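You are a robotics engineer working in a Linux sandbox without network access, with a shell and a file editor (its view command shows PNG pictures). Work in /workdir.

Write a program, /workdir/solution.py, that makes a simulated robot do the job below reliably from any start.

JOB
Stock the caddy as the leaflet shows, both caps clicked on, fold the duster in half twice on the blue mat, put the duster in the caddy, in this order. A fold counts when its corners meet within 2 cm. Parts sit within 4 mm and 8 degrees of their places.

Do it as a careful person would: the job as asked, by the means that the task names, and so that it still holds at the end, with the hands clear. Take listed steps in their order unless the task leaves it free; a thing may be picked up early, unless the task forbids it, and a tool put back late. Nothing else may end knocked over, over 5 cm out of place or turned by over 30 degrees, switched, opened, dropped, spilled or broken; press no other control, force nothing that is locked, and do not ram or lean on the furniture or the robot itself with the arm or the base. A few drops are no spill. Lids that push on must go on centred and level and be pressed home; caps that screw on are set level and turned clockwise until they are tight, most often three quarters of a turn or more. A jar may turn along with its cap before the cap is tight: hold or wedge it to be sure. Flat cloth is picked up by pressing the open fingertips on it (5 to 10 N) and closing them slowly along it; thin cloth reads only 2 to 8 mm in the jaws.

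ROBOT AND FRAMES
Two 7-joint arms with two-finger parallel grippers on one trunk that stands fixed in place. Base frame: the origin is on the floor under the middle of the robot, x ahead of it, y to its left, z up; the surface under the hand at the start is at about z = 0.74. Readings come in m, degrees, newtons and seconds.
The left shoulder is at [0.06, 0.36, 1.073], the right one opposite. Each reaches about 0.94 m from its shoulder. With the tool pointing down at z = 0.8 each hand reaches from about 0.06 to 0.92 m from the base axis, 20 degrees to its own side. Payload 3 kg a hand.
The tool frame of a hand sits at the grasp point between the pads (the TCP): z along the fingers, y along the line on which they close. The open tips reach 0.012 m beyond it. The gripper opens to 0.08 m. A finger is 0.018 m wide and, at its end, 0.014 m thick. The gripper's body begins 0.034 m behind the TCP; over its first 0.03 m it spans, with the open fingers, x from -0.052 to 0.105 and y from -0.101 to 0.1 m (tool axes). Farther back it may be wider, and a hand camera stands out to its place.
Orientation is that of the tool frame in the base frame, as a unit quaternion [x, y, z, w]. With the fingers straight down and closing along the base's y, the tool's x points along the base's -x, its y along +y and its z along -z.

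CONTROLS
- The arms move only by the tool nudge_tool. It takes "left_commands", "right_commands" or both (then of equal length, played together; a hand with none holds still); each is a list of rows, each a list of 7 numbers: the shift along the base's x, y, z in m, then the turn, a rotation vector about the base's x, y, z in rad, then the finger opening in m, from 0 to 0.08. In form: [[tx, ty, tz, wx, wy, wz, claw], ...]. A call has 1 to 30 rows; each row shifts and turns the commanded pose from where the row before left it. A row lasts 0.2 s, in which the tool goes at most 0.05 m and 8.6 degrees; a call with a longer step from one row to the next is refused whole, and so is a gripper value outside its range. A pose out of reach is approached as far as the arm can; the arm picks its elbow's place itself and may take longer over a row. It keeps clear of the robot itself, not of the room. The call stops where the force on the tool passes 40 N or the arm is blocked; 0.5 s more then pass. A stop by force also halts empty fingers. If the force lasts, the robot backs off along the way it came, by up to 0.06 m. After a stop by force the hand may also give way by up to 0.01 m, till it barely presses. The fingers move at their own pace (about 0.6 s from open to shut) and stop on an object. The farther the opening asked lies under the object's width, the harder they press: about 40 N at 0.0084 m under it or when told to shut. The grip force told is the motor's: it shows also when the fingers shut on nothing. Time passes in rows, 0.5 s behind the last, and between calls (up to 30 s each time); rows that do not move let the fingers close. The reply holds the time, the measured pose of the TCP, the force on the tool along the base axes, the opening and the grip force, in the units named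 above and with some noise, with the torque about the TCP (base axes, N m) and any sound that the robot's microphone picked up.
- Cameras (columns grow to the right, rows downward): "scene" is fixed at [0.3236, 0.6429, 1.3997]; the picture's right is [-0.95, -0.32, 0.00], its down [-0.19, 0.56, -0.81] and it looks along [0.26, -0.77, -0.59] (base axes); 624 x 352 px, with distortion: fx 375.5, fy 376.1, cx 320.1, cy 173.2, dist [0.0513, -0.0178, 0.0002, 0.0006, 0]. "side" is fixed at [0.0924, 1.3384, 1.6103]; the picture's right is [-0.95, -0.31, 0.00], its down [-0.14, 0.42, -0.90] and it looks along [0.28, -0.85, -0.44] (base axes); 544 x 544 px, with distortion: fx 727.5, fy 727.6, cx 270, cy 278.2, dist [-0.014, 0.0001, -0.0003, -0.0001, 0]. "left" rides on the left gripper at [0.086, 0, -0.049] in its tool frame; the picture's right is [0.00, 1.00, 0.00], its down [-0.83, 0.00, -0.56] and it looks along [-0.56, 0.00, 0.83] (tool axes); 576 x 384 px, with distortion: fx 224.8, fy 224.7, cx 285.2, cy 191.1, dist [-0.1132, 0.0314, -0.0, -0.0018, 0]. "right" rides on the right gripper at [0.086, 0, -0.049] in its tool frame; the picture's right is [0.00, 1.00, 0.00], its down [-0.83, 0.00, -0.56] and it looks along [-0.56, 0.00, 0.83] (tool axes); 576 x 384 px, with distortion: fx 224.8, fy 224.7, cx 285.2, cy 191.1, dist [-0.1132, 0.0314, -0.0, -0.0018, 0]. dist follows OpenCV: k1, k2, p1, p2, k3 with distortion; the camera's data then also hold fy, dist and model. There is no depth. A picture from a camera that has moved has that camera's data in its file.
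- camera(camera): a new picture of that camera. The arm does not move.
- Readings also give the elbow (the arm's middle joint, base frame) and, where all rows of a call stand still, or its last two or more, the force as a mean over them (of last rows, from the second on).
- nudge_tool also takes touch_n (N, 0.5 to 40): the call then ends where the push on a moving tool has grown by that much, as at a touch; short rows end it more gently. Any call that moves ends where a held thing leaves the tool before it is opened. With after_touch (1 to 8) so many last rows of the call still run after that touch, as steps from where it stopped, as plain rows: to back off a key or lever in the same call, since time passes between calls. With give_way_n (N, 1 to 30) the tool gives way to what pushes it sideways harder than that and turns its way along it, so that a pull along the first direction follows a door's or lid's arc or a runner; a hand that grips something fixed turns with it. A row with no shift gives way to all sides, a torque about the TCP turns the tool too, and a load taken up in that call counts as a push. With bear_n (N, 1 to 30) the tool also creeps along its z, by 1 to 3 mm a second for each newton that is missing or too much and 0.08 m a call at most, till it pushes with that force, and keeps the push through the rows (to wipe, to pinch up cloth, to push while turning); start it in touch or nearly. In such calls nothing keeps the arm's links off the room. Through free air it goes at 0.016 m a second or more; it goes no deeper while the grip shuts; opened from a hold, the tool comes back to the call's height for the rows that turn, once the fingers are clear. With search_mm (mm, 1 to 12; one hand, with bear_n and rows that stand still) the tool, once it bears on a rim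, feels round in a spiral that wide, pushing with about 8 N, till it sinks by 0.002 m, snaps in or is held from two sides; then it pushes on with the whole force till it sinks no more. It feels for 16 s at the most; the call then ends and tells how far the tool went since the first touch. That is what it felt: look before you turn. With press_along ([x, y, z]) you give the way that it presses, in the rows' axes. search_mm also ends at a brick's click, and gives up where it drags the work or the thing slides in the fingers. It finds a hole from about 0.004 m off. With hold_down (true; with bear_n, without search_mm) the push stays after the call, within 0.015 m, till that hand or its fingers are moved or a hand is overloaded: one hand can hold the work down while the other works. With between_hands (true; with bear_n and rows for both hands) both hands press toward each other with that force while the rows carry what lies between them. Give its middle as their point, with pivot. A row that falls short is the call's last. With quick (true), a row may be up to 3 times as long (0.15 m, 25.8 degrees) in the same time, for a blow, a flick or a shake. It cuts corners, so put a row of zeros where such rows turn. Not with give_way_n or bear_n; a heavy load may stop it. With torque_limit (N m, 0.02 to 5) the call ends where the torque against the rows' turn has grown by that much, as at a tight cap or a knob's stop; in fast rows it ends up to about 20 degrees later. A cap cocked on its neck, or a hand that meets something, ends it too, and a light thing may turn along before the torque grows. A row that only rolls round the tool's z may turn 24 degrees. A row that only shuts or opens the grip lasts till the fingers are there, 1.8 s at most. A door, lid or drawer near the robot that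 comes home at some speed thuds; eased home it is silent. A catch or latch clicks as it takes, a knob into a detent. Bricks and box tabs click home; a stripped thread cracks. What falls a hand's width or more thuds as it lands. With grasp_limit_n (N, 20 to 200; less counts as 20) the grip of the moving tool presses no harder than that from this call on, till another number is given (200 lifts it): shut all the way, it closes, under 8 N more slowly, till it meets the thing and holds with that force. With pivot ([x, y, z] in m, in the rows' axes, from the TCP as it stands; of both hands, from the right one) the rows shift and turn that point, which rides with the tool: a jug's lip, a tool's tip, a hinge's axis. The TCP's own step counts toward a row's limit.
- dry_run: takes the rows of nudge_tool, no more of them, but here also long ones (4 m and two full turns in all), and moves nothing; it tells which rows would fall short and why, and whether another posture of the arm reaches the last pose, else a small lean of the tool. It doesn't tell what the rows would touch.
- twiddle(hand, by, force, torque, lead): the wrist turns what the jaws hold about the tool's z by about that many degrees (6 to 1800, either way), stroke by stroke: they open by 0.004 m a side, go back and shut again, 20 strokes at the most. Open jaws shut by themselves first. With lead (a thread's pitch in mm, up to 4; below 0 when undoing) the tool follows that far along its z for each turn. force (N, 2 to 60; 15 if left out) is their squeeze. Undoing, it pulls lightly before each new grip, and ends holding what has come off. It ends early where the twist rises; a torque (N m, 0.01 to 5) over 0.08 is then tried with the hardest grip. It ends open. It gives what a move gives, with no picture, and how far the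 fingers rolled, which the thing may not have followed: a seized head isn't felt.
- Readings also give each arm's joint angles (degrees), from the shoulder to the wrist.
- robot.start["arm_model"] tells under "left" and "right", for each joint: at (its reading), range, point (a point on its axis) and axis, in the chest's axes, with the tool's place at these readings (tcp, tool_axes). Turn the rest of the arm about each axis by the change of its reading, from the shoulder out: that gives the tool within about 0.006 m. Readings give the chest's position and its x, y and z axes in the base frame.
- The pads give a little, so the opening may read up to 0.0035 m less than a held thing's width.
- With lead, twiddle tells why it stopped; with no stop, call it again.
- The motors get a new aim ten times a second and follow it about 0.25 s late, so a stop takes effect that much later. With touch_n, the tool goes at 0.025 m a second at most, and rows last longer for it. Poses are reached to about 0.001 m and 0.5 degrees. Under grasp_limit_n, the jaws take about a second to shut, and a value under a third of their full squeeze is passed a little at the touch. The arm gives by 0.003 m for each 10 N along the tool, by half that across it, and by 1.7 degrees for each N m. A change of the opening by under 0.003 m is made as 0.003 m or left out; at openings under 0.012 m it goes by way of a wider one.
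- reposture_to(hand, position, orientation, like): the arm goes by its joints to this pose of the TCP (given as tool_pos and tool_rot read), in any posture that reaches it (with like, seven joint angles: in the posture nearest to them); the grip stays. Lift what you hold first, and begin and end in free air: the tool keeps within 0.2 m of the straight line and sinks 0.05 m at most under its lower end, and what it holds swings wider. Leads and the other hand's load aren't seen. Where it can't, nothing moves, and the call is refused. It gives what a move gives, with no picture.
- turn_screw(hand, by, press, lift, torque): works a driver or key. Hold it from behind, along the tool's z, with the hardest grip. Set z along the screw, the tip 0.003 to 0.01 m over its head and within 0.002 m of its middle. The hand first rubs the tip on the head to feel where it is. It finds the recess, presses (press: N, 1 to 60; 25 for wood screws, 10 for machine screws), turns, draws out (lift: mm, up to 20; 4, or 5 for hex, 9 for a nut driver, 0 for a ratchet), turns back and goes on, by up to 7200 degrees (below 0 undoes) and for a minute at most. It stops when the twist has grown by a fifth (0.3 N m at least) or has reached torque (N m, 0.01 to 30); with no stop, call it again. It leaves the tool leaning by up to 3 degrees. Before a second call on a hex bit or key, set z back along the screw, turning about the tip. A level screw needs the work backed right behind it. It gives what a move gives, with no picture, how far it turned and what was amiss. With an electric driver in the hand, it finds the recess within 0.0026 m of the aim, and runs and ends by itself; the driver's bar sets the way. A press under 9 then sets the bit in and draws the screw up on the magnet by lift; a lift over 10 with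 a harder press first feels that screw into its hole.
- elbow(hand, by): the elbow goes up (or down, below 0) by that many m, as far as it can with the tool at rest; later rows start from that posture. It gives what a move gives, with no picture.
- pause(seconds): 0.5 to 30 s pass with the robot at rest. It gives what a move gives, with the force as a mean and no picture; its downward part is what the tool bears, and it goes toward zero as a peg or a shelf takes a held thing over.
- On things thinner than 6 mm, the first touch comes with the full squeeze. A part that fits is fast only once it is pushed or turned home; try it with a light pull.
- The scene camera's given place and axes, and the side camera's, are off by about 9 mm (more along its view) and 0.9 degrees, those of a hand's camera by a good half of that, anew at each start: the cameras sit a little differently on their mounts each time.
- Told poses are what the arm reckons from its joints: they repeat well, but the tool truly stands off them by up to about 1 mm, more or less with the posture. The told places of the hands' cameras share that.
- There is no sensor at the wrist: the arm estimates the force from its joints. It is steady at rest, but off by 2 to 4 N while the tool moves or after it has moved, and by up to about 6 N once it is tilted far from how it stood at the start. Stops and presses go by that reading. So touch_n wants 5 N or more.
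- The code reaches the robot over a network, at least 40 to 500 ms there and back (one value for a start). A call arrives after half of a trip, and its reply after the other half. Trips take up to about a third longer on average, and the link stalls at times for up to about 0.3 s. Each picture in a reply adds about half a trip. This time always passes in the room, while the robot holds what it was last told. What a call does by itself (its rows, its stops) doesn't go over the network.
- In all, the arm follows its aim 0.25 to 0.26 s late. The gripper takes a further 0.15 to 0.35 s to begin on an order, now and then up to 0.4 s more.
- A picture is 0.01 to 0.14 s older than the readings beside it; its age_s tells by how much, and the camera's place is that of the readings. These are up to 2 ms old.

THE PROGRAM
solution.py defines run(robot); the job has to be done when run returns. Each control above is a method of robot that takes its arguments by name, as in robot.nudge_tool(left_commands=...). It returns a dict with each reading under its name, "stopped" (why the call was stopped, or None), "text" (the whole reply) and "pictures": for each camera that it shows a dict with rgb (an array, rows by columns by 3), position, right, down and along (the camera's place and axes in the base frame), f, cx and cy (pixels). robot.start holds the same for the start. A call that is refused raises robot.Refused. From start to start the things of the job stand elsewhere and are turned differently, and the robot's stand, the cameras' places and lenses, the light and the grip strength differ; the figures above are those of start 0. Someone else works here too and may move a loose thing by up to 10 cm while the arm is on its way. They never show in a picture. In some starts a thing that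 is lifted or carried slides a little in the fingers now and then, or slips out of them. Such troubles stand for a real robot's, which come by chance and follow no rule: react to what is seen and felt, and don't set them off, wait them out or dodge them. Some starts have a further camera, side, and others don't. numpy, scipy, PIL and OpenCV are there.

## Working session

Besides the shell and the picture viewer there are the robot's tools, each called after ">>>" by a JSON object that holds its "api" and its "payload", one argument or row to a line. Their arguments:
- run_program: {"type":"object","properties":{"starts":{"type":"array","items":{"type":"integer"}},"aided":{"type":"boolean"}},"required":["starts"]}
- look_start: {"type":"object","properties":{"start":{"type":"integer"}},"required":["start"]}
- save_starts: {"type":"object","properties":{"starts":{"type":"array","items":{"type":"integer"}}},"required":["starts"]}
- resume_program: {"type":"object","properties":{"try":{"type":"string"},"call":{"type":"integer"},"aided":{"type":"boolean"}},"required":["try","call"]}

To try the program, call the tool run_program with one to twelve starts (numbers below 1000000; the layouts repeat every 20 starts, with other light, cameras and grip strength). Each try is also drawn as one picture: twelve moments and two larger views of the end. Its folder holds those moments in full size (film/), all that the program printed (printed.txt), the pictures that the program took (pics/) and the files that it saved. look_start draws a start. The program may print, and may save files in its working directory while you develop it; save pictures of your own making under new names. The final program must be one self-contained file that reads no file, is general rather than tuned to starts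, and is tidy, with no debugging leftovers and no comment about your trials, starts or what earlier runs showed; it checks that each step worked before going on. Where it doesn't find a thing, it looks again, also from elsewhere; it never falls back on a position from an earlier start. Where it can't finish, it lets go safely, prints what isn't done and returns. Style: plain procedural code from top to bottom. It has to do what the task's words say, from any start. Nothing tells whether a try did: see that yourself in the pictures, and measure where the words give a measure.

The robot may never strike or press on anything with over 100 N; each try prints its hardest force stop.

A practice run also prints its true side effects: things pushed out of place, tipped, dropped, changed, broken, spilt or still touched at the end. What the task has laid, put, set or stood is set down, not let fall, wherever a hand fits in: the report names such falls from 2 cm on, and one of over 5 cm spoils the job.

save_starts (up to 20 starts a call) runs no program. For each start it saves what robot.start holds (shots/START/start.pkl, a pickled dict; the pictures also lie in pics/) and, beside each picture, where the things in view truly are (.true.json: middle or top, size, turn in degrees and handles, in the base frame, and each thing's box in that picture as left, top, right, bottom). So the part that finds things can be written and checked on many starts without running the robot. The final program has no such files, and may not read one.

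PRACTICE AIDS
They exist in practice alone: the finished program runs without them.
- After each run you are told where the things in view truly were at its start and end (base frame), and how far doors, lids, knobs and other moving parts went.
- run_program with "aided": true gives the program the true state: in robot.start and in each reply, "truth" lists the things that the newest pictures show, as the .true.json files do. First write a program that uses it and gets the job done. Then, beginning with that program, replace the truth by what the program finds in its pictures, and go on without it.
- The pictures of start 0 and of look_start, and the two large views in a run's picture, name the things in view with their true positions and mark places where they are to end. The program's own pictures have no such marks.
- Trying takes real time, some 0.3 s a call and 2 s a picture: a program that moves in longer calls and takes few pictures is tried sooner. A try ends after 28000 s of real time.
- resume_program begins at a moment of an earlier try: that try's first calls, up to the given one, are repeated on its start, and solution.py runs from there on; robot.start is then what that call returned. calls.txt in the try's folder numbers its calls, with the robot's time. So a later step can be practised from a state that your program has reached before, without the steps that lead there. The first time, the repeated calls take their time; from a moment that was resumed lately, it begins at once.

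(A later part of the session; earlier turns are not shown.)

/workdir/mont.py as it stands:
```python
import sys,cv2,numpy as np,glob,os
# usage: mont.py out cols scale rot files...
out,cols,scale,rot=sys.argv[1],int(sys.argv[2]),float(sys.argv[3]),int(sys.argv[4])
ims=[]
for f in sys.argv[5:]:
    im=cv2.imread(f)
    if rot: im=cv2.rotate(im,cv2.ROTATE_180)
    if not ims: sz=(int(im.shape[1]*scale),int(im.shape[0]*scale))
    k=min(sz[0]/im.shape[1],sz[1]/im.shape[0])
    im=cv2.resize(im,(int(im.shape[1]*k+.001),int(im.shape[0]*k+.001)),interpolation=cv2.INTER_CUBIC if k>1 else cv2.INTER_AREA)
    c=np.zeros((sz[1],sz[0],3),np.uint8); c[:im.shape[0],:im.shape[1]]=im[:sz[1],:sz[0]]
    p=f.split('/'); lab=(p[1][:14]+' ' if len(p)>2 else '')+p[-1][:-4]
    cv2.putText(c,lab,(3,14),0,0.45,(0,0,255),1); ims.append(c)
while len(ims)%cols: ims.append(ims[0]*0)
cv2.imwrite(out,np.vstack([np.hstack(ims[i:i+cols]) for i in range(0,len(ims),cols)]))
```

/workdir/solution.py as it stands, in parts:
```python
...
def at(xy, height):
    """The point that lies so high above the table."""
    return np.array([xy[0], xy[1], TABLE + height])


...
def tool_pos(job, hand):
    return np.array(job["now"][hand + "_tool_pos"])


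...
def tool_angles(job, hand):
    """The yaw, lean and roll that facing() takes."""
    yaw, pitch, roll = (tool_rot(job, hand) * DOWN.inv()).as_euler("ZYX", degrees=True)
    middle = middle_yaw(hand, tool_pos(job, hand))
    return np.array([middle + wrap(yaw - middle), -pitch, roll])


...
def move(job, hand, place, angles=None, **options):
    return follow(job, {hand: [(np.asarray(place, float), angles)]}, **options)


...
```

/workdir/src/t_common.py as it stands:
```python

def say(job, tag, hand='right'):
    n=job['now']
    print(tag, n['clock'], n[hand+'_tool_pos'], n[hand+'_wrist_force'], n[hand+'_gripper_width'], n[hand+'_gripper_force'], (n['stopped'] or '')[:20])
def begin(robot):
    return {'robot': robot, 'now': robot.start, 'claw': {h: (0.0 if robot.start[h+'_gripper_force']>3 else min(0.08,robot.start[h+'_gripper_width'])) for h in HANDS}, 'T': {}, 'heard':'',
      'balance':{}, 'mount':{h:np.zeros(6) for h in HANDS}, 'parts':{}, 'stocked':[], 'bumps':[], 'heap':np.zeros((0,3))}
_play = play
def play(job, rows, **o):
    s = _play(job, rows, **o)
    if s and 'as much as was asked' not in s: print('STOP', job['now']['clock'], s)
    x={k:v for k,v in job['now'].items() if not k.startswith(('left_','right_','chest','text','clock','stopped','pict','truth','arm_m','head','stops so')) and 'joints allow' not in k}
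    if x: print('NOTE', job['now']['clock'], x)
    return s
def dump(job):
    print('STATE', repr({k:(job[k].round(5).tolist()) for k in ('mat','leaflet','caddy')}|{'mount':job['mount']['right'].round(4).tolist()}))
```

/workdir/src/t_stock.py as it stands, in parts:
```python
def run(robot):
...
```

>>> {"api": "run_program", "payload": {
  "starts": [22,31,44,58,65,94,113,129],
  "aided": true
}}

```text
start 22: the program ran to its end; ended at 166 s after 104 calls; force stops 0; side effects: none; picture: runs/012_start22/film.png
truly, at the start (base frame, m): screen spray middle [0.645, -0.112, 0.788], turned -2.0 degrees; swab tube middle [0.859, -0.442, 0.775], turned -165.0 degrees; dusting brush middle [0.79, -0.149, 0.777], turned -145.0 degrees; key cleaner middle [0.836, -0.268, 0.78], turned -106.0 degrees; spray cap middle [0.564, -0.124, 0.753], turned -67.0 degrees; tube cap middle [0.682, -0.165, 0.748], turned -146.0 degrees; duster middle [0.65, 0.013, 0.765], its own corners [[0.609, 0.004, 0.741], [0.631, -0.064, 0.741], [0.585, -0.053, 0.741], [0.716, 0.047, 0.741]], 18% lying open; blue mat top [0.847, -0.157, 0.74], turned -90.0 degrees; caddy top [0.631, -0.347, 0.744], turned -130.0 degrees; postal box lid flap middle [0.702, 0.3, 0.741], turned to 0.0 degrees (shut 90.0, open 0.0); caddy middle [0.655, -0.368, 0.752], turned -130.0 degrees; postal box right lid wing middle [0.59, 0.394, 0.741], turned to 0.0 degrees (shut 90.0, open 0.0); keyboard middle [0.39, -0.708, 1.044], turned -180.0 degrees; postal box lid middle [0.702, 0.397, 0.741], turned to 0.0 degrees (shut 90.0, open 0.0); postal box left lid wing middle [0.814, 0.394, 0.741], turned to 0.0 degrees (shut 90.0, open 0.0); postal box right back ear middle [0.58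, 0.5, 0.741], turned to 0.0 degrees (shut 90.0, open 0.0)
truly, at the end (base frame, m): screen spray middle [0.769, -0.378, 0.792], turned -11.0 degrees; swab tube middle [0.736, -0.416, 0.779], turned -126.0 degrees; dusting brush middle [0.706, -0.45, 0.781], turned -162.0 degrees; key cleaner middle [0.681, -0.482, 0.784], turned 123.0 degrees; spray cap middle [0.769, -0.378, 0.831], turned -69.0 degrees; tube cap middle [0.736, -0.416, 0.815], turned -162.0 degrees; duster middle [0.65, 0.013, 0.765], its own corners [[0.609, 0.004, 0.741], [0.631, -0.064, 0.741], [0.585, -0.053, 0.741], [0.716, 0.047, 0.741]], 18% lying open; blue mat top [0.847, -0.157, 0.74], turned -90.0 degrees; caddy top [0.631, -0.347, 0.744], turned -130.0 degrees; caddy middle [0.655, -0.368, 0.752], turned -130.0 degrees; keyboard middle [0.39, -0.708, 1.044], turned -180.0 degrees; postal box right lid wing middle [0.59, 0.394, 0.741], turned to 0.0 degrees (shut 90.0, open 0.0); tool box lid middle [0.37, -0.747, 0.732], turned to -0.0 degrees (shut 0.0, open 105.0); postal box right back ear middle [0.58, 0.5, 0.741], turned to 0.0 degrees (shut 90.0, open 0.0)
truly, parts that move: postal box lid flap turns from 90 (shut) to 0 (open) degrees: 0 at the start, 0 to 0 on the way, 0 at the end; postal box right lid wing turns from 90 (shut) to 0 (open) degrees: 0 at the start, 0 to 0 on the way, 0 at the end; postal box lid turns from 90 (shut) to 0 (open) degrees: 0 at the start, 0 to 0 on the way, 0 at the end; postal box left lid wing turns from 90 (shut) to 0 (open) degrees: 0 at the start, 0 to 0 on the way, 0 at the end; postal box right back ear turns from 90 (shut) to 0 (open) degrees: 0 at the start, 0 to 0 on the way, 0 at the end; tool box lid turns from 0 (shut) to 105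 (open) degrees: -0 at the start, -0 to -0 on the way, -0 at the end

start 31: the program ran to its end; ended at 131 s after 59 calls; force stops 3, the hardest at 40 N; side effects: none; picture: runs/012_start31/film.png
truly, at the start (base frame, m): screen spray middle [0.737, -0.382, 0.788], turned 149.0 degrees; swab tube middle [0.5, -0.222, 0.775], turned 146.0 degrees; dusting brush middle [0.561, -0.242, 0.777], turned -60.0 degrees; key cleaner middle [0.438, -0.23, 0.78], turned -52.0 degrees; spray cap middle [0.357, -0.205, 0.753], turned 171.0 degrees; tube cap middle [0.45, -0.145, 0.748], turned 136.0 degrees; duster middle [0.385, -0.012, 0.762], its own corners [[0.339, -0.019, 0.741], [0.392, -0.098, 0.741], [0.33, -0.057, 0.783], [0.477, 0.069, 0.743]], 19% lying open; blue mat top [0.547, -0.157, 0.74], turned -90.0 degrees; caddy top [0.342, -0.386, 0.744], turned -90.0 degrees; caddy middle [0.374, -0.386, 0.752], turned -90.0 degrees; postal box lid flap middle [0.402, 0.3, 0.741], turned to 0.0 degrees (shut 90.0, open 0.0); caddy leaflet middle [0.746, -0.123, 0.873], turned -90.0 degrees; keyboard middle [0.09, -0.708, 1.044], turned -180.0 degrees
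truly, at the end (base frame, m): screen spray middle [0.737, -0.382, 0.788], turned 149.0 degrees; swab tube middle [0.5, -0.222, 0.775], turned 146.0 degrees; dusting brush middle [0.561, -0.242, 0.777], turned -60.0 degrees; key cleaner middle [0.438, -0.23, 0.78], turned -52.0 degrees; spray cap middle [0.357, -0.205, 0.753], turned 171.0 degrees; tube cap middle [0.45, -0.145, 0.748], turned 136.0 degrees; duster middle [0.385, -0.012, 0.762], its own corners [[0.339, -0.019, 0.741], [0.392, -0.098, 0.741], [0.33, -0.057, 0.783], [0.477, 0.069, 0.743]], 19% lying open; blue mat top [0.547, -0.157, 0.74], turned -90.0 degrees; caddy top [0.342, -0.386, 0.744], turned -90.0 degrees; caddy leaflet middle [0.758, -0.129, 0.873], turned -86.0 degrees; caddy middle [0.374, -0.386, 0.752], turned -90.0 degrees; postal box lid flap middle [0.402, 0.3, 0.741], turned to 0.0 degrees (shut 90.0, open 0.0); postal box lid middle [0.402, 0.397, 0.741], turned to 0.0 degrees (shut 90.0, open 0.0); postal box left lid wing middle [0.514, 0.394, 0.741], turned to 0.0 degrees (shut 90.0, open 0.0); postal box right lid wing middle [0.29, 0.394, 0.741], turned to 0.0 degrees (shut 90.0, open 0.0); postal box back wall middle [0.402, 0.499, 0.741], turned to -0.0 degrees (shut 90.0, open 0.0)
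truly, parts that move: postal box lid flap turns from 90 (shut) to 0 (open) degrees: 0 at the start, 0 to 0 on the way, 0 at the end; postal box lid turns from 90 (shut) to 0 (open) degrees: 0 at the start, 0 to 0 on the way, 0 at the end; postal box left lid wing turns from 90 (shut) to 0 (open) degrees: 0 at the start, 0 to 0 on the way, 0 at the end; postal box right lid wing turns from 90 (shut) to 0 (open) degrees: 0 at the start, 0 to 0 on the way, 0 at the end; postal box back wall turns from 90 (shut) to 0 (open) degrees: -0 at the start, -0 to -0 on the way, -0 at the end; postal box left back ear turns from 90 (shut) to 0 (open) degrees: 0 at the start, 0 to 0 on the way, 0 at the end

start 44: the program ran to its end; ended at 217 s after 113 calls; force stops 0; side effects: none; picture: runs/012_start44/film.png
truly, at the start (base frame, m): screen spray middle [0.437, -0.24, 0.788], turned 23.0 degrees; swab tube middle [0.598, -0.274, 0.775], turned 95.0 degrees; dusting brush middle [0.524, -0.213, 0.777], turned 43.0 degrees; key cleaner middle [0.531, -0.341, 0.78], turned -100.0 degrees; spray cap middle [0.22, -0.231, 0.753], turned -96.0 degrees; tube cap middle [0.243, -0.134, 0.748], turned 131.0 degrees; duster middle [0.455, 0.002, 0.76], its own corners [[0.42, -0.008, 0.741], [0.476, -0.066, 0.741], [0.437, -0.082, 0.772], [0.509, 0.114, 0.742]], 24% lying open; blue mat top [0.547, -0.157, 0.74], turned -90.0 degrees; caddy top [0.342, -0.386, 0.744], turned -90.0 degrees; caddy middle [0.374, -0.386, 0.752], turned -90.0 degrees; caddy leaflet middle [0.755, -0.204, 0.873], turned -96.0 degrees; postal box lid flap middle [0.402, 0.3, 0.741], turned to 0.0 degrees (shut 90.0, open 0.0)
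truly, at the end (base frame, m): screen spray middle [0.465, -0.319, 0.792], turned -19.0 degrees; swab tube middle [0.464, -0.37, 0.779], turned 63.0 degrees; dusting brush middle [0.464, -0.416, 0.781], turned -170.0 degrees; key cleaner middle [0.465, -0.458, 0.784], turned -54.0 degrees; spray cap middle [0.465, -0.319, 0.831], turned -100.0 degrees; tube cap middle [0.464, -0.37, 0.815], turned 65.0 degrees; duster middle [0.455, 0.002, 0.76], its own corners [[0.42, -0.008, 0.741], [0.476, -0.066, 0.741], [0.437, -0.082, 0.772], [0.509, 0.114, 0.742]], 24% lying open; blue mat top [0.547, -0.157, 0.74], turned -90.0 degrees; caddy top [0.339, -0.386, 0.744], turned -90.0 degrees; caddy middle [0.371, -0.386, 0.752], turned -90.0 degrees; postal box lid flap middle [0.402, 0.3, 0.741], turned to 0.0 degrees (shut 90.0, open 0.0); caddy leaflet middle [0.755, -0.204, 0.873], turned -96.0 degrees; postal box lid middle [0.402, 0.397, 0.741], turned to 0.0 degrees (shut 90.0, open 0.0); postal box left lid wing middle [0.514, 0.394, 0.741], turned to 0.0 degrees (shut 90.0, open 0.0); postal box right lid wing middle [0.29, 0.394, 0.741], turned to 0.0 degrees (shut 90.0, open 0.0); postal box back wall middle [0.402, 0.499, 0.741], turned to -0.0 degrees (shut 90.0, open 0.0)
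truly, parts that move: postal box lid flap turns from 90 (shut) to 0 (open) degrees: 0 at the start, 0 to 0 on the way, 0 at the end; postal box lid turns from 90 (shut) to 0 (open) degrees: 0 at the start, 0 to 0 on the way, 0 at the end; postal box left lid wing turns from 90 (shut) to 0 (open) degrees: 0 at the start, 0 to 0 on the way, 0 at the end; postal box right lid wing turns from 90 (shut) to 0 (open) degrees: 0 at the start, 0 to 0 on the way, 0 at the end; postal box back wall turns from 90 (shut) to 0 (open) degrees: -0 at the start, -0 to -0 on the way, -0 at the end; postal box left back ear turns from 90 (shut) to 0 (open) degrees: 0 at the start, 0 to 0 on the way, 0 at the end

start 58: the program ran to its end; ended at 171 s after 86 calls; force stops 0; side effects: ck lid is still touched; picture: runs/012_start58/film.png
truly, at the start (base frame, m): screen spray middle [0.743, -0.264, 0.788], turned -170.0 degrees; swab tube middle [0.763, -0.448, 0.775], turned -108.0 degrees; dusting brush middle [0.591, -0.168, 0.777], turned -122.0 degrees; key cleaner middle [0.696, -0.283, 0.78], turned -97.0 degrees; spray cap middle [0.721, -0.21, 0.753], turned 160.0 degrees; tube cap middle [0.647, -0.293, 0.748], turned 89.0 degrees; duster middle [0.587, -0.079, 0.761], its own corners [[0.547, -0.099, 0.741], [0.617, -0.145, 0.741], [0.564, -0.131, 0.805], [0.614, 0.044, 0.742]], 21% lying open; blue mat top [0.697, -0.207, 0.74], turned -90.0 degrees; caddy top [0.506, -0.36, 0.744], turned 178.0 degrees; caddy middle [0.505, -0.392, 0.752], turned 178.0 degrees; postal box lid flap middle [0.552, 0.25, 0.741], turned to 0.0 degrees (shut 90.0, open 0.0); caddy leaflet middle [0.89, -0.178, 0.873], turned -90.0 degrees
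truly, at the end (base frame, m): screen spray middle [0.566, -0.488, 0.792], turned -169.0 degrees; swab tube middle [0.518, -0.485, 0.779], turned -107.0 degrees; dusting brush middle [0.591, -0.168, 0.777], turned -122.0 degrees; key cleaner middle [0.696, -0.283, 0.78], turned -97.0 degrees; spray cap middle [0.566, -0.488, 0.831], turned 165.0 degrees; tube cap middle [0.506, -0.476, 0.843], turned 38.0 degrees; duster middle [0.587, -0.079, 0.761], its own corners [[0.547, -0.099, 0.741], [0.617, -0.145, 0.741], [0.564, -0.131, 0.805], [0.614, 0.044, 0.742]], 21% lying open; blue mat top [0.697, -0.207, 0.74], turned -90.0 degrees; caddy top [0.506, -0.36, 0.744], turned 178.0 degrees; caddy middle [0.505, -0.392, 0.752], turned 178.0 degrees; postal box right lid wing middle [0.44, 0.344, 0.741], turned to 0.0 degrees (shut 90.0, open 0.0); postal box right back ear middle [0.43, 0.45, 0.741], turned to 0.0 degrees (shut 90.0, open 0.0); postal box lid middle [0.552, 0.347, 0.741], turned to 0.0 degrees (shut 90.0, open 0.0); postal box lid flap middle [0.552, 0.25, 0.741], turned to 0.0 degrees (shut 90.0, open 0.0); postal box back wall middle [0.552, 0.449, 0.741], turned to -0.0 degrees (shut 90.0, open 0.0); keyboard middle [0.24, -0.758, 1.044], turned -180.0 degrees
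truly, parts that move: postal box lid flap turns from 90 (shut) to 0 (open) degrees: 0 at the start, 0 to 0 on the way, 0 at the end; postal box right lid wing turns from 90 (shut) to 0 (open) degrees: 0 at the start, 0 to 0 on the way, 0 at the end; postal box right back ear turns from 90 (shut) to 0 (open) degrees: 0 at the start, 0 to 0 on the way, 0 at the end; postal box lid turns from 90 (shut) to 0 (open) degrees: 0 at the start, 0 to 0 on the way, 0 at the end; postal box back wall turns from 90 (shut) to 0 (open) degrees: -0 at the start, -0 to -0 on the way, -0 at the end; postal box right side turns from 90 (shut) to 0 (open) degrees: 0 at the start, 0 to 0 on the way, 0 at the end; tool box lid turns from 0 (shut) to 105 (open) degrees: -0 at the start, -0 to -0 on the way, -0 at the end

start 65: the program ran to its end; ended at 61 s after 26 calls; force stops 0; side effects: none; picture: runs/012_start65/film.png
truly, at the start (base frame, m): screen spray middle [0.819, -0.482, 0.788], turned -98.0 degrees; swab tube middle [0.695, -0.198, 0.775], turned 139.0 degrees; dusting brush middle [0.663, -0.335, 0.777], turned 90.0 degrees; key cleaner middle [0.749, -0.282, 0.78], turned -85.0 degrees; spray cap middle [0.652, -0.29, 0.753], turned -135.0 degrees; tube cap middle [0.475, -0.269, 0.748], turned -12.0 degrees; duster middle [0.547, -0.052, 0.767], its own corners [[0.5, -0.048, 0.742], [0.496, -0.127, 0.741], [0.484, -0.119, 0.741], [0.578, 0.054, 0.741]], 18% lying open; blue mat top [0.747, -0.207, 0.74], turned -90.0 degrees; caddy top [0.561, -0.468, 0.744], turned -89.0 degrees; caddy leaflet middle [0.876, -0.169, 0.873], turned -90.0 degrees; keyboard middle [0.29, -0.758, 1.044], turned -180.0 degrees; postal box lid flap middle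 [0.602, 0.25, 0.741], turned to 0.0 degrees (shut 90.0, open 0.0); caddy middle [0.593, -0.468, 0.752], turned -89.0 degrees
truly, at the end (base frame, m): screen spray middle [0.819, -0.482, 0.788], turned -98.0 degrees; swab tube middle [0.695, -0.198, 0.775], turned 139.0 degrees; dusting brush middle [0.663, -0.335, 0.777], turned 90.0 degrees; key cleaner middle [0.749, -0.282, 0.78], turned -85.0 degrees; spray cap middle [0.652, -0.29, 0.753], turned -135.0 degrees; tube cap middle [0.475, -0.269, 0.748], turned -12.0 degrees; duster middle [0.547, -0.052, 0.767], its own corners [[0.5, -0.048, 0.742], [0.496, -0.127, 0.741], [0.484, -0.119, 0.741], [0.578, 0.054, 0.741]], 18% lying open; blue mat top [0.747, -0.207, 0.74], turned -90.0 degrees; caddy top [0.561, -0.468, 0.744], turned -89.0 degrees; postal box right lid wing middle [0.49, 0.344, 0.741], turned to 0.0 degrees (shut 90.0, open 0.0); postal box right back ear middle [0.48, 0.45, 0.741], turned to 0.0 degrees (shut 90.0, open 0.0); caddy middle [0.593, -0.468, 0.752], turned -89.0 degrees; caddy leaflet middle [0.876, -0.169, 0.873], turned -90.0 degrees; postal box lid middle [0.602, 0.347, 0.741], turned to 0.0 degrees (shut 90.0, open 0.0); postal box lid flap middle [0.602, 0.25, 0.741], turned to 0.0 degrees (shut 90.0, open 0.0); postal box back wall middle [0.602, 0.449, 0.741], turned to -0.0 degrees (shut 90.0, open 0.0)
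truly, parts that move: postal box lid flap turns from 90 (shut) to 0 (open) degrees: 0 at the start, 0 to 0 on the way, 0 at the end; postal box right lid wing turns from 90 (shut) to 0 (open) degrees: 0 at the start, 0 to 0 on the way, 0 at the end; postal box right back ear turns from 90 (shut) to 0 (open) degrees: 0 at the start, 0 to 0 on the way, 0 at the end; postal box lid turns from 90 (shut) to 0 (open) degrees: 0 at the start, 0 to 0 on the way, 0 at the end; postal box back wall turns from 90 (shut) to 0 (open) degrees: -0 at the start, -0 to -0 on the way, -0 at the end; postal box left lid wing turns from 90 (shut) to 0 (open) degrees: 0 at the start, 0 to 0 on the way, 0 at the end

start 94: the program ran to its end; ended at 181 s after 96 calls; force stops 0; side effects: none; picture: runs/012_start94/film.png
truly, at the start (base frame, m): screen spray middle [0.881, -0.48, 0.788], turned -41.0 degrees; swab tube middle [0.788, -0.363, 0.775], turned 90.0 degrees; dusting brush middle [0.678, -0.147, 0.777], turned -46.0 degrees; key cleaner middle [0.766, -0.323, 0.78], turned -81.0 degrees; spray cap middle [0.728, -0.246, 0.753], turned -173.0 degrees; tube cap middle [0.643, -0.257, 0.748], turned 23.0 degrees; duster middle [0.658, -0.018, 0.756], its own corners [[0.614, -0.026, 0.741], [0.667, -0.084, 0.741], [0.71, -0.117, 0.744], [0.706, 0.1, 0.743]], 31% lying open; blue mat top [0.747, -0.207, 0.74], turned -90.0 degrees; caddy top [0.538, -0.447, 0.744], turned -84.0 degrees; caddy middle [0.57, -0.444, 0.752], turned -84.0 degrees; postal box lid flap middle [0.602, 0.25, 0.741], turned to 0.0 degrees (shut 90.0, open 0.0); caddy leaflet middle [0.941, -0.163, 0.873], turned -82.0 degrees; keyboard middle [0.29, -0.758, 1.044],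 turned -180.0 degrees; postal box left lid wing middle [0.714, 0.344, 0.741], turned to 0.0 degrees (shut 90.0, open 0.0); postal box lid middle [0.602, 0.347, 0.741], turned to 0.0 degrees (shut 90.0, open 0.0); postal box right lid wing middle [0.49, 0.344, 0.741], turned to 0.0 degrees (shut 90.0, open 0.0)
truly, at the end (base frame, m): screen spray middle [0.655, -0.368, 0.792], turned -41.0 degrees; swab tube middle [0.66, -0.418, 0.779], turned 93.0 degrees; dusting brush middle [0.666, -0.464, 0.781], turned 106.0 degrees; key cleaner middle [0.67, -0.506, 0.784], turned 112.0 degrees; spray cap middle [0.655, -0.368, 0.831], turned -176.0 degrees; tube cap middle [0.66, -0.418, 0.815], turned 16.0 degrees; duster middle [0.658, -0.018, 0.756], its own corners [[0.614, -0.026, 0.741], [0.667, -0.084, 0.741], [0.71, -0.117, 0.744], [0.706, 0.1, 0.743]], 31% lying open; blue mat top [0.747, -0.207, 0.74], turned -90.0 degrees; caddy top [0.538, -0.447, 0.744], turned -84.0 degrees; caddy middle [0.57, -0.444, 0.752], turned -84.0 degrees; postal box right lid wing middle [0.49, 0.344, 0.741], turned to 0.0 degrees (shut 90.0, open 0.0); postal box right back ear middle [0.48, 0.45, 0.741], turned to 0.0 degrees (shut 90.0, open 0.0); postal box lid middle [0.602, 0.347, 0.741], turned to 0.0 degrees (shut 90.0, open 0.0); postal box lid flap middle [0.602, 0.25, 0.741], turned to 0.0 degrees (shut 90.0, open 0.0); caddy leaflet middle [0.941, -0.163, 0.873], turned -82.0 degrees; postal box back wall middle [0.602, 0.449, 0.741], turned to -0.0 degrees (shut 90.0, open 0.0)
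truly, parts that move: postal box lid flap turns from 90 (shut) to 0 (open) degrees: 0 at the start, 0 to 0 on the way, 0 at the end; postal box left lid wing turns from 90 (shut) to 0 (open) degrees: 0 at the start, 0 to 0 on the way, 0 at the end; postal box lid turns from 90 (shut) to 0 (open) degrees: 0 at the start, 0 to 0 on the way, 0 at the end; postal box right lid wing turns from 90 (shut) to 0 (open) degrees: 0 at the start, 0 to 0 on the way, 0 at the end; postal box back wall turns from 90 (shut) to 0 (open) degrees: -0 at the start, -0 to -0 on the way, -0 at the end; postal box right back ear turns from 90 (shut) to 0 (open) degrees: 0 at the start, 0 to 0 on the way, 0 at the end; postal box right side turns from 90 (shut) to 0 (open) degrees: 0 at the start, 0 to 0 on the way, 0 at the end

start 113: the program ran to its end; ended at 180 s after 95 calls; force stops 0; side effects: none; picture: runs/012_start113/film.png
truly, at the start (base frame, m): screen spray middle [0.81, -0.144, 0.788], turned -19.0 degrees; swab tube middle [0.864, -0.22, 0.775], turned -90.0 degrees; dusting brush middle [0.678, -0.231, 0.777], turned 40.0 degrees; key cleaner middle [0.825, -0.323, 0.78], turned -90.0 degrees; spray cap middle [0.745, -0.296, 0.753], turned -104.0 degrees; tube cap middle [0.551, -0.259, 0.748], turned 80.0 degrees; duster middle [0.664, 0.009, 0.759], its own corners [[0.63, -0.017, 0.741], [0.711, -0.041, 0.741], [0.657, -0.063, 0.778], [0.684, 0.063, 0.744]], 19% lying open; blue mat top [0.797, -0.207, 0.74], turned -90.0 degrees; caddy top [0.592, -0.436, 0.744], turned -90.0 degrees; caddy middle [0.624, -0.436, 0.752], turned -90.0 degrees; keyboard middle [0.34, -0.758, 1.044], turned -180.0 degrees; postal box lid flap middle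 [0.652, 0.25, 0.741], turned to 0.0 degrees (shut 90.0, open 0.0); postal box right lid wing middle [0.54, 0.344, 0.741], turned to 0.0 degrees (shut 90.0, open 0.0); postal box lid middle [0.652, 0.347, 0.741], turned to 0.0 degrees (shut 90.0, open 0.0); tool box lid middle [0.32, -0.797, 0.732], turned to -0.0 degrees (shut 0.0, open 105.0)
truly, at the end (base frame, m): screen spray middle [0.716, -0.368, 0.792], turned -30.0 degrees; swab tube middle [0.716, -0.421, 0.779], turned 23.0 degrees; dusting brush middle [0.717, -0.466, 0.781], turned 41.0 degrees; key cleaner middle [0.717, -0.508, 0.784], turned -91.0 degrees; spray cap middle [0.716, -0.368, 0.831], turned -102.0 degrees; tube cap middle [0.716, -0.421, 0.815], turned 86.0 degrees; duster middle [0.664, 0.009, 0.759], its own corners [[0.63, -0.017, 0.741], [0.711, -0.041, 0.741], [0.657, -0.063, 0.778], [0.684, 0.063, 0.744]], 19% lying open; blue mat top [0.797, -0.207, 0.74], turned -90.0 degrees; caddy top [0.592, -0.435, 0.744], turned -90.0 degrees; caddy middle [0.624, -0.435, 0.752], turned -90.0 degrees; caddy leaflet middle [1.021, -0.317, 0.873], turned -92.0 degrees; postal box right lid wing middle [0.54, 0.344, 0.741], turned to 0.0 degrees (shut 90.0, open 0.0); postal box right back ear middle [0.53, 0.45, 0.741], turned to 0.0 degrees (shut 90.0, open 0.0); postal box lid middle [0.652, 0.347, 0.741], turned to 0.0 degrees (shut 90.0, open 0.0); postal box lid flap middle [0.652, 0.25, 0.741], turned to 0.0 degrees (shut 90.0, open 0.0)
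truly, parts that move: postal box lid flap turns from 90 (shut) to 0 (open) degrees: 0 at the start, 0 to 0 on the way, 0 at the end; postal box right lid wing turns from 90 (shut) to 0 (open) degrees: 0 at the start, 0 to 0 on the way, 0 at the end; postal box lid turns from 90 (shut) to 0 (open) degrees: 0 at the start, 0 to 0 on the way, 0 at the end; tool box lid turns from 0 (shut) to 105 (open) degrees: -0 at the start, -0 to -0 on the way, -0 at the end; postal box right back ear turns from 90 (shut) to 0 (open) degrees: 0 at the start, 0 to 0 on the way, 0 at the end

start 129: the program ran to its end; ended at 152 s after 96 calls; force stops 0; side effects: none; picture: runs/012_start129/film.png
truly, at the start (base frame, m): screen spray middle [0.732, -0.237, 0.788], turned 84.0 degrees; swab tube middle [0.839, -0.24, 0.775], turned 143.0 degrees; dusting brush middle [0.601, -0.166, 0.777], turned -44.0 degrees; key cleaner middle [0.761, -0.296, 0.78], turned -63.0 degrees; spray cap middle [0.674, -0.256, 0.753], turned 139.0 degrees; tube cap middle [0.583, -0.232, 0.748], turned -80.0 degrees; duster middle [0.637, -0.011, 0.759], its own corners [[0.583, -0.021, 0.741], [0.643, -0.083, 0.741], [0.684, -0.11, 0.752], [0.697, 0.096, 0.741]], 32% lying open; blue mat top [0.797, -0.207, 0.74], turned -90.0 degrees; caddy top [0.592, -0.436, 0.744], turned -90.0 degrees; caddy middle [0.624, -0.436, 0.752], turned -90.0 degrees; keyboard middle [0.34, -0.758, 1.044], turned -180.0 degrees; postal box lid flap middle [0.652, 0.25, 0.741], turned to 0.0 degrees (shut 90.0, open 0.0); postal box right lid wing middle [0.54, 0.344, 0.741], turned to 0.0 degrees (shut 90.0, open 0.0)
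truly, at the end (base frame, m): screen spray middle [0.717, -0.369, 0.792], turned 81.0 degrees; swab tube middle [0.716, -0.421, 0.779], turned -124.0 degrees; dusting brush middle [0.717, -0.466, 0.781], turned -156.0 degrees; key cleaner middle [0.717, -0.508, 0.784], turned -58.0 degrees; spray cap middle [0.717, -0.369, 0.831], turned 137.0 degrees; tube cap middle [0.716, -0.421, 0.815], turned -46.0 degrees; duster middle [0.637, -0.011, 0.759], its own corners [[0.583, -0.021, 0.741], [0.643, -0.083, 0.741], [0.684, -0.11, 0.752], [0.697, 0.096, 0.741]], 32% lying open; blue mat top [0.797, -0.207, 0.74], turned -90.0 degrees; caddy top [0.592, -0.435, 0.744], turned -90.0 degrees; caddy middle [0.624, -0.435, 0.752], turned -90.0 degrees; caddy leaflet middle [1.02, -0.254, 0.873], turned -88.0 degrees; postal box right lid wing middle [0.54, 0.344, 0.741], turned to 0.0 degrees (shut 90.0, open 0.0); postal box right back ear middle [0.53, 0.45, 0.741], turned to 0.0 degrees (shut 90.0, open 0.0); postal box lid middle [0.652, 0.347, 0.741], turned to 0.0 degrees (shut 90.0, open 0.0); postal box lid flap middle [0.652, 0.25, 0.741], turned to 0.0 degrees (shut 90.0, open 0.0)
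truly, parts that move: postal box lid flap turns from 90 (shut) to 0 (open) degrees: 0 at the start, 0 to 0 on the way, 0 at the end; postal box right lid wing turns from 90 (shut) to 0 (open) degrees: 0 at the start, 0 to 0 on the way, 0 at the end; postal box right back ear turns from 90 (shut) to 0 (open) degrees: 0 at the start, 0 to 0 on the way, 0 at the end; postal box lid turns from 90 (shut) to 0 (open) degrees: 0 at the start, 0 to 0 on the way, 0 at the end
```

```bash
cd /workdir; ls -la --time-style=full-iso runs/012_*/printed.txt | cut -c30-; for d in runs/012_*; do echo == $d; grep -E "STOP|FAIL|search|sought|Error|NOTE" $d/printed.txt | grep -v "'snap'}" | cut -c1-180 | head -12; done
```

```text
 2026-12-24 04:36:18.542296987 +0000 runs/012_start113/printed.txt
 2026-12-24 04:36:05.266297583 +0000 runs/012_start129/printed.txt
 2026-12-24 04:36:05.786297560 +0000 runs/012_start22/printed.txt
 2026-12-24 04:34:59.142300553 +0000 runs/012_start31/printed.txt
 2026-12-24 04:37:13.370294525 +0000 runs/012_start44/printed.txt
 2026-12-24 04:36:30.074296469 +0000 runs/012_start58/printed.txt
 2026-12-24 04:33:51.618303585 +0000 runs/012_start65/printed.txt
 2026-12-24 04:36:13.502297213 +0000 runs/012_start94/printed.txt
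== runs/012_start113
== runs/012_start129
== runs/012_start22
== runs/012_start31
STOP 38.8 stopped in row 3 (right hand): the arm was blocked; the commanded pose is now the measured one
NOTE 38.8 {'the right forearm leant on something, up to 14 N': ''}
STOP 44.8 stopped in row 3 (right hand): the arm was blocked (forearm on something outside); the commanded pose is now the measured one
NOTE 44.8 {'the right forearm leant on something, up to 34 N': '', 'hardest press of base, trunk or arm so far': '34 N'}
STOP 48.0 stopped in row 5 (right hand): the arm was blocked (forearm on something outside); the commanded pose is now the measured one
NOTE 48.0 {'the right forearm leant on something, up to 35 N': '', 'hardest press of base, trunk or arm so far': '35 N'}
STOP 50.3 stopped in row 3 (right hand): the arm was blocked; the commanded pose is now the measured one
NOTE 50.3 {'the right forearm leant on something, up to 32 N': '', 'hardest press of base, trunk or arm so far': '35 N'}
STOP 59.0 stopped in row 2 (right hand): the force on the tool passed its limit at 40 N (the readings are from after the stop); the commanded pose is now the measured one
NOTE 59.0 {'hardest press of base, trunk or arm so far': '35 N'}
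NOTE 64.2 {'hardest press of base, trunk or arm so far': '35 N'}
  search screen spray [ 0.4072 -0.4578  0.74  ] 0.1
== runs/012_start44
  search spray cap [ 0.2204 -0.2317  0.74  ] 0.47
  search spray cap [ 0.2204 -0.2317  0.74  ] 0.23
  search spray cap [ 0.2204 -0.2316  0.74  ] 0.65
STOP 89.1 stopped in row 5 (right hand): the arm was blocked; the commanded pose is now the measured one
NOTE 89.1 {'the right forearm leant on something, up to 18 N': ''}
NOTE 127.2 {'the right tool went since the first touch': [0.0007, -0.0008, -0.0005]}
  searched -0.0036  [ 0.1 -1.5 -3.6]
  search tube cap [ 0.2439 -0.1333  0.74  ] 0.24
  search tube cap [ 0.2439 -0.1333  0.74  ] 0.12
  search tube cap [ 0.2438 -0.1339  0.74  ] 0.58
STOP 212.5 stopped in row 4 (right hand): it sank and bears again, or is held from two sides; the commanded pose is now the measured one
NOTE 212.5 {'the right tool went since the first touch': [0.0001, -0.0023, 0.0]}
== runs/012_start58
NOTE 136.2 {'the right tool went since the first touch': [-0.0004, -0.0003, -0.0003]}
  searched 0.0078  [ 0.3 -0.7  7.8]
FAILED the tube cap does not go into its place
== runs/012_start65
  search screen spray [0.943  0.0595 0.74  ] 0.16
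  search screen spray [0.8262 0.0352 0.74  ] 0.08
  search screen spray [0.9176 0.0154 0.74  ] 0.08
  search screen spray [0.9174 0.0148 0.74  ] 0.07
  search screen spray [0.9163 0.0156 0.74  ] 0.06
FAILED the screen spray was not found
== runs/012_start94
```

```bash
cd /workdir; f(){ grep -v '^ *$' runs/012_start$1/printed.txt | grep -v "moved?" | sed 's/; the commanded pose.*//' | cut -c1-150; }; echo 31; f 31 | head -16; f 31 | tail -1 | cut -c1-200; echo 44; f 44 | sed -n '1,7p;16,42p'; echo 58; f 58 | tail -24; echo 65; f 65 | head -8; f 65 | tail -1
```

```text
31
calib [ 0.4656 -0.3859 -0.0418 -2.2542  5.985  -2.9448  0.2843 -0.0378 -0.0259] 0.9825072886297376
screen spray [ 0.7372 -0.3822  0.74  ] 0.69
spray cap [ 0.357  -0.2053  0.74  ] 0.49
swab tube [ 0.4995 -0.2223  0.74  ] 0.79
tube cap [ 0.4497 -0.1455  0.74  ] 0.61
dusting brush [ 0.561  -0.2423  0.74  ] 0.87
key cleaner [ 0.4375 -0.2307  0.74  ] 0.8
hover screen spray [58. 20.] [ 0.7365 -0.3829  0.74  ] 0.88
STOP 38.8 stopped in row 3 (right hand): the arm was blocked
NOTE 38.8 {'the right forearm leant on something, up to 14 N': ''}
hover screen spray [88. 10.] [ 0.737  -0.3829  0.74  ] 0.89
STOP 44.8 stopped in row 3 (right hand): the arm was blocked (forearm on something outside)
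NOTE 44.8 {'the right forearm leant on something, up to 34 N': '', 'hardest press of base, trunk or arm so far': '34 N'}
STOP 48.0 stopped in row 5 (right hand): the arm was blocked (forearm on something outside)
NOTE 48.0 {'the right forearm leant on something, up to 35 N': '', 'hardest press of base, trunk or arm so far': '35 N'}
hover screen spray [126.  20.] [ 0.7373 -0.3827  0.74  ] 0.91
STATE {'mat': [0.1992, -0.518, 0.33333], 'leaflet': [0.64998, -0.12545, 0.63333], 'caddy': [0.46634, -0.3866, -0.22572], 'mount': [-2.2542, 5.985, -2.
44
calib [ 0.4667 -0.3856  0.0496 -0.6668  1.6389 -5.8573  0.2704 -0.0238  0.2705] 0.9840348330914369
screen spray [ 0.4373 -0.2409  0.74  ] 0.58
spray cap [ 0.2217 -0.2327  0.74  ] 0.23
swab tube [ 0.5982 -0.2738  0.74  ] 0.77
tube cap [ 0.2435 -0.135   0.74  ] 0.27
dusting brush [ 0.5249 -0.2128  0.74  ] 0.89
key cleaner [ 0.5312 -0.3415  0.74  ] 0.76
  search spray cap [ 0.2204 -0.2317  0.74  ] 0.23
  search spray cap [ 0.2204 -0.2316  0.74  ] 0.65
hover spray cap [ 39. -30.] [ 0.2206 -0.231   0.74  ] 0.92
  held 1.0 1.0 [0.4 0.  0.6] [-1.2  0.  -0.7]
  grip [ 0.2211 -0.2294  0.7572] 0.0241 1.0
  held 1.0 1.0 [ 0.   0.  -0.3] [-0.  0. -0.]
  over 36.0 [ 0.4668 -0.3854  0.0453]
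NOTE 79.3 {'heard': 'snap'}
  touch -0.0005 snap [-0.   0.  -0.5]
  seated spray cap [0.9 1.4 0. ] 1.0
hover swab tube [17.  0.] [ 0.598  -0.2739  0.74  ] 0.88
STOP 89.1 stopped in row 5 (right hand): the arm was blocked
NOTE 89.1 {'the right forearm leant on something, up to 18 N': ''}
hover swab tube [-13.   0.] [ 0.5981 -0.2736  0.74  ] 0.88
  held 1.0 1.0 [-0.   0.   0.1] [0. 0. 0.]
  grip [ 0.5978 -0.2738  0.7933] 0.0249 1.0
  held 0.52 0.7 [-1.1  0.   3.4] [-2.4  0.   0. ]
  over -46.0 [ 0.4668 -0.3852  0.0945]
  touch 0.0162  [ 0.5 -0.1 16.2]
NOTE 127.2 {'the right tool went since the first touch': [0.0007, -0.0008, -0.0005]}
  searched -0.0036  [ 0.1 -1.5 -3.6]
  seated swab tube [0.1 1.2 0. ] 0.97
  search tube cap [ 0.2439 -0.1333  0.74  ] 0.24
  search tube cap [ 0.2439 -0.1333  0.74  ] 0.12
  search tube cap [ 0.2438 -0.1339  0.74  ] 0.58
hover tube cap [  6. -15.] [ 0.2441 -0.1336  0.74  ] 0.87
  held 0.95 0.95 [ 0.2 -0.  -0.6] [ 0. -0.  0.]
58
  touch 0.0002  [-0.2  0.2  0.2]
  seated swab tube [-0.6  0.2  0. ] 0.98
hover tube cap [14. 20.] [ 0.6486 -0.2929  0.74  ] 0.9
  held 0.35 0.55 [-14.7  -0.    6.5] [-9.2  0.   4.3]
  grip [ 0.6485 -0.2927  0.7569] 0.0258 0.55
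  held 0.5 0.5 [ 0.2 -0.  -0. ] [-0.4  0.   0.2]
  over -23.0 [  0.5026  -0.4838 -92.309 ]
  touch 0.008  [ 0.5 -0.2  8. ]
NOTE 136.2 {'the right tool went since the first touch': [-0.0004, -0.0003, -0.0003]}
  searched 0.0078  [ 0.3 -0.7  7.8]
  held 0.48 0.65 [ 3.5 -0.   1.3] [ 9.7 -0.  -4.6]
  over -23.0 [  0.5028  -0.4835 -92.3245]
  touch 0.0038  [ 0.9 -0.6  3.8]
  pressed -0.0058 
  held 0.32 0.5 [-5.9 -0.   0.4] [15.   0.  -3.3]
  over -30.0 [  0.5022  -0.4836 -92.4385]
  touch -0.0047  [ 0.3 -0.  -4.7]
  pressed -0.006 
  held 0.5 0.5 [-0.4 -0.  -0.4] [ 1.  -0.  -0.1]
  over -38.0 [  0.5024  -0.4843 -92.3268]
  touch -0.0039  [ 1.1  0.4 -3.9]
  pressed -0.0058 
FAILED the tube cap does not go into its place
STATE {'mat': [0.35, -0.5672, -0.13333], 'leaflet': [0.79488, -0.18122, -0.13333], 'caddy': [0.50242, -0.48433, -92.32675], 'mount': [-0.8786, -2.438,
65
calib [ 0.685  -0.4664  0.6792 -2.4537  1.2389  1.4584  0.6464  0.0461 -0.2657] 0.9940029985007496
screen spray [ 0.9083 -0.3542  0.74  ] 0.08
spray cap [ 0.6513 -0.2889  0.74  ] 0.57
swab tube [ 0.6948 -0.1975  0.74  ] 0.77
tube cap [ 0.4749 -0.2684  0.74  ] 0.63
dusting brush [ 0.6628 -0.3348  0.74  ] 0.83
key cleaner [ 0.7494 -0.2808  0.74  ] 0.83
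  search screen spray [0.943  0.0595 0.74  ] 0.16
STATE {'mat': [0.4004, -0.3716, 0.2], 'leaflet': [0.77907, -0.17007, 0.8], 'caddy': [0.68498, -0.46644, 0.67918], 'mount': [-2.4537, 1.2389, 1.4584, 0
```

```bash
cd /workdir; grep -n camera runs/012_start44/calls.txt | awk '$2>88 && $2<135' | tr '\n' ';'; echo; grep -n camera runs/012_start58/calls.txt | awk '$2>100 && $2<140' | tr '\n' ';'; ls runs/012_start44/pics | grep right.png | tr '\n' ' '; echo; ls runs/012_start58/pics | grep right.png | tr '\n' ' '; cat runs/012_start58/pics/004_right.json | cut -c1-600
```

```text
53:53 92.1 s camera;56:56 96.3 s camera;59:59 101.2 s camera;66:66 132.2 s camera;
55:55 100.2 s camera;57:57 104.3 s camera;60:60 108.8 s camera;63:63 114.6 s camera;000_right.png 004_right.png 007_right.png 009_right.png 012_right.png 014_right.png 017_right.png 019_right.png 022_right.png 025_right.png 029_right.png 035_right.png 038_right.png 040_right.png 043_right.png 046_right.png 049_right.png 053_right.png 059_right.png 062_right.png 066_right.png 069_right.png 073_right.png 082_right.png 085_right.png 087_right.png 089_right.png 092_right.png 095_right.png 099_right.png 104_right.png 107_right.png 110_right.png 114_right.png 119_right.png 122_right.png 125_right.png 128_right.png 137_right.png 
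000_right.png 004_right.png 007_right.png 009_right.png 012_right.png 014_right.png 017_right.png 019_right.png 022_right.png 025_right.png 029_right.png 036_right.png 038_right.png 042_right.png 046_right.png 052_right.png 055_right.png 058_right.png 062_right.png 069_right.png 071_right.png 075_right.png 079_right.png 087_right.png 095_right.png 102_right.png {"position": [0.3502, -0.2005, 1.2101], "right": [0.001, 1.0, 0.0034], "down": [0.9444, -0.002, 0.3288], "along": [0.3288, 0.0029, -0.9444], "f": 224.8, "cx": 285.2, "cy": 191.1, "fy": 224.7, "dist": [-0.1132, 0.0314, -0.0, -0.0018, 0], "model": "radial", "age_s": 0.033}
```

```bash
cd /workdir; cat > pm.py <<'E'
# usage: pm.py rundir t0 t1 [cols scale]  -> montage of program pictures in that time span
import sys,glob,os,subprocess
d,t0,t1=sys.argv[1],float(sys.argv[2]),float(sys.argv[3])
ts=[float(l.split()[1]) for l in open(d+'/calls.txt') if l.split()[-1]=='camera']
fs=sorted(f for f in glob.glob(d+'/pics/*.png') if not os.path.basename(f).startswith('000'))
ts=ts[len(ts)-len(fs):]
sel=[(t,f) for t,f in zip(ts,fs) if t0<=t<=t1]
print([(t,os.path.basename(f)[:5]) for t,f in sel])
subprocess.run(['python','mont.py','v/a.png',*(sys.argv[4:6] or ['2','1']),'1']+[f for t,f in sel])
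E
python pm.py runs/012_start44 95 102; cp v/a.png v/b.png; python pm.py runs/012_start58 108 115; python -c "
import cv2,numpy as np
cv2.imwrite('v/a.png',np.vstack([cv2.imread('v/b.png'),cv2.imread('v/a.png')]))"
```

```text
[(96.3, '069_r'), (101.2, '073_r')]
[(108.8, '075_r'), (114.6, '079_r')]
```

View /workdir/v/a.png

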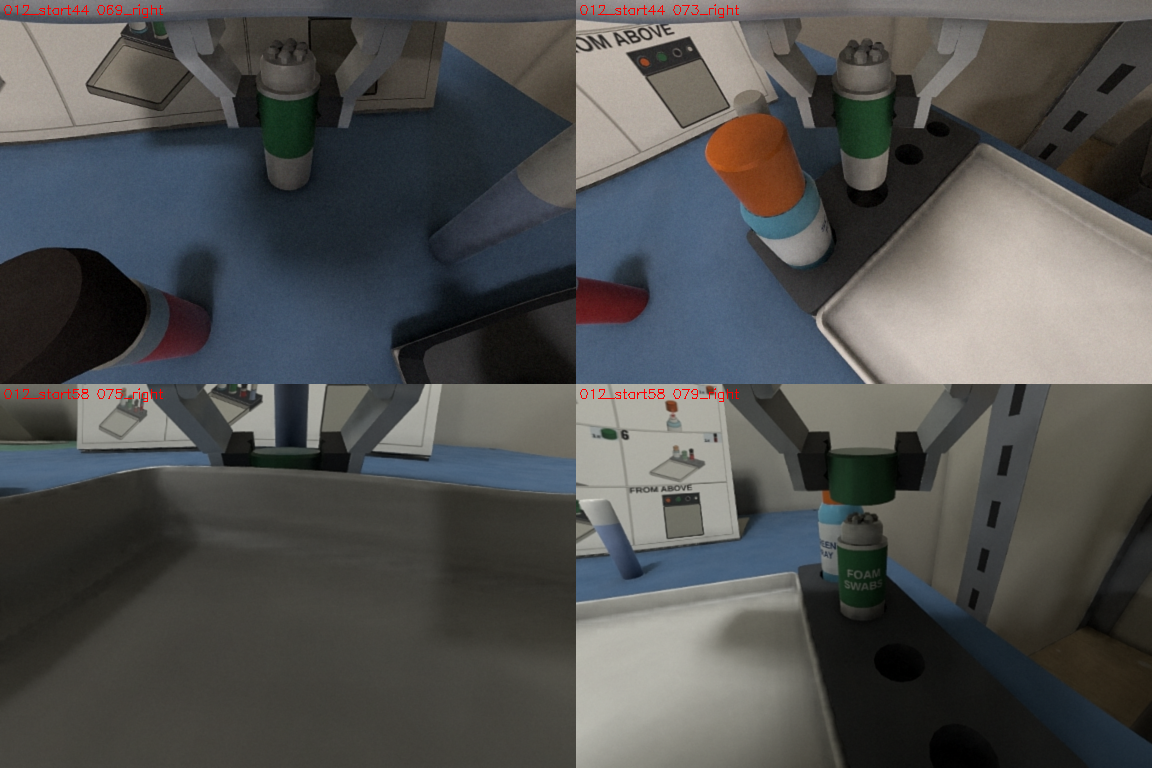

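```bash
cd /workdir; sed -n 17,24p runs/012_start31/calls.txt; cat > src/t_elbow.py <<'E'

def run(robot):
    job = begin(robot)
    def show(t):
        n=job['now']; print(t, n['clock'], n['right_tool_pos'], n['right_joint angles'], n['right_elbow'])
    show('start')
    p0=tool_pos(job,'right'); a0=tool_angles(job,'right')
    q=np.array(job['now']['right_joint angles'])
    like=q.copy(); like[0]+=q[2]+10; like[2]=-10
    job['now']=robot.reposture_to(hand='right',position=job['now']['right_tool_pos'],orientation=job['now']['right_tool_rot'],like=list(like)); show('re')
    print([k for k in job['now'] if not k.startswith(('left','right_'))])
    move(job,'right',at(p0,.064),a0,step=.02,rest=1); show('down')
    move(job,'right',at(p0,.2),a0,rest=1); show('up')
    for p,a in (((.466,-.32),(30,0)),((.22,-.23),(39,-30)),((.466,-.32),(36,-30)),((.6,-.27),(17,0))):
        move(job,'right',at(p,.2),a,rest=1); show('m')
E
cat src/a_*.py src/t_common.py src/t_elbow.py > solution.py
```

```text
17 36.3 s nudge_tool
18 36.6 s camera
19 38.8 s nudge_tool
20 41.6 s nudge_tool
21 41.9 s camera
22 44.8 s nudge_tool
23 48.0 s nudge_tool
24 48.2 s camera
```

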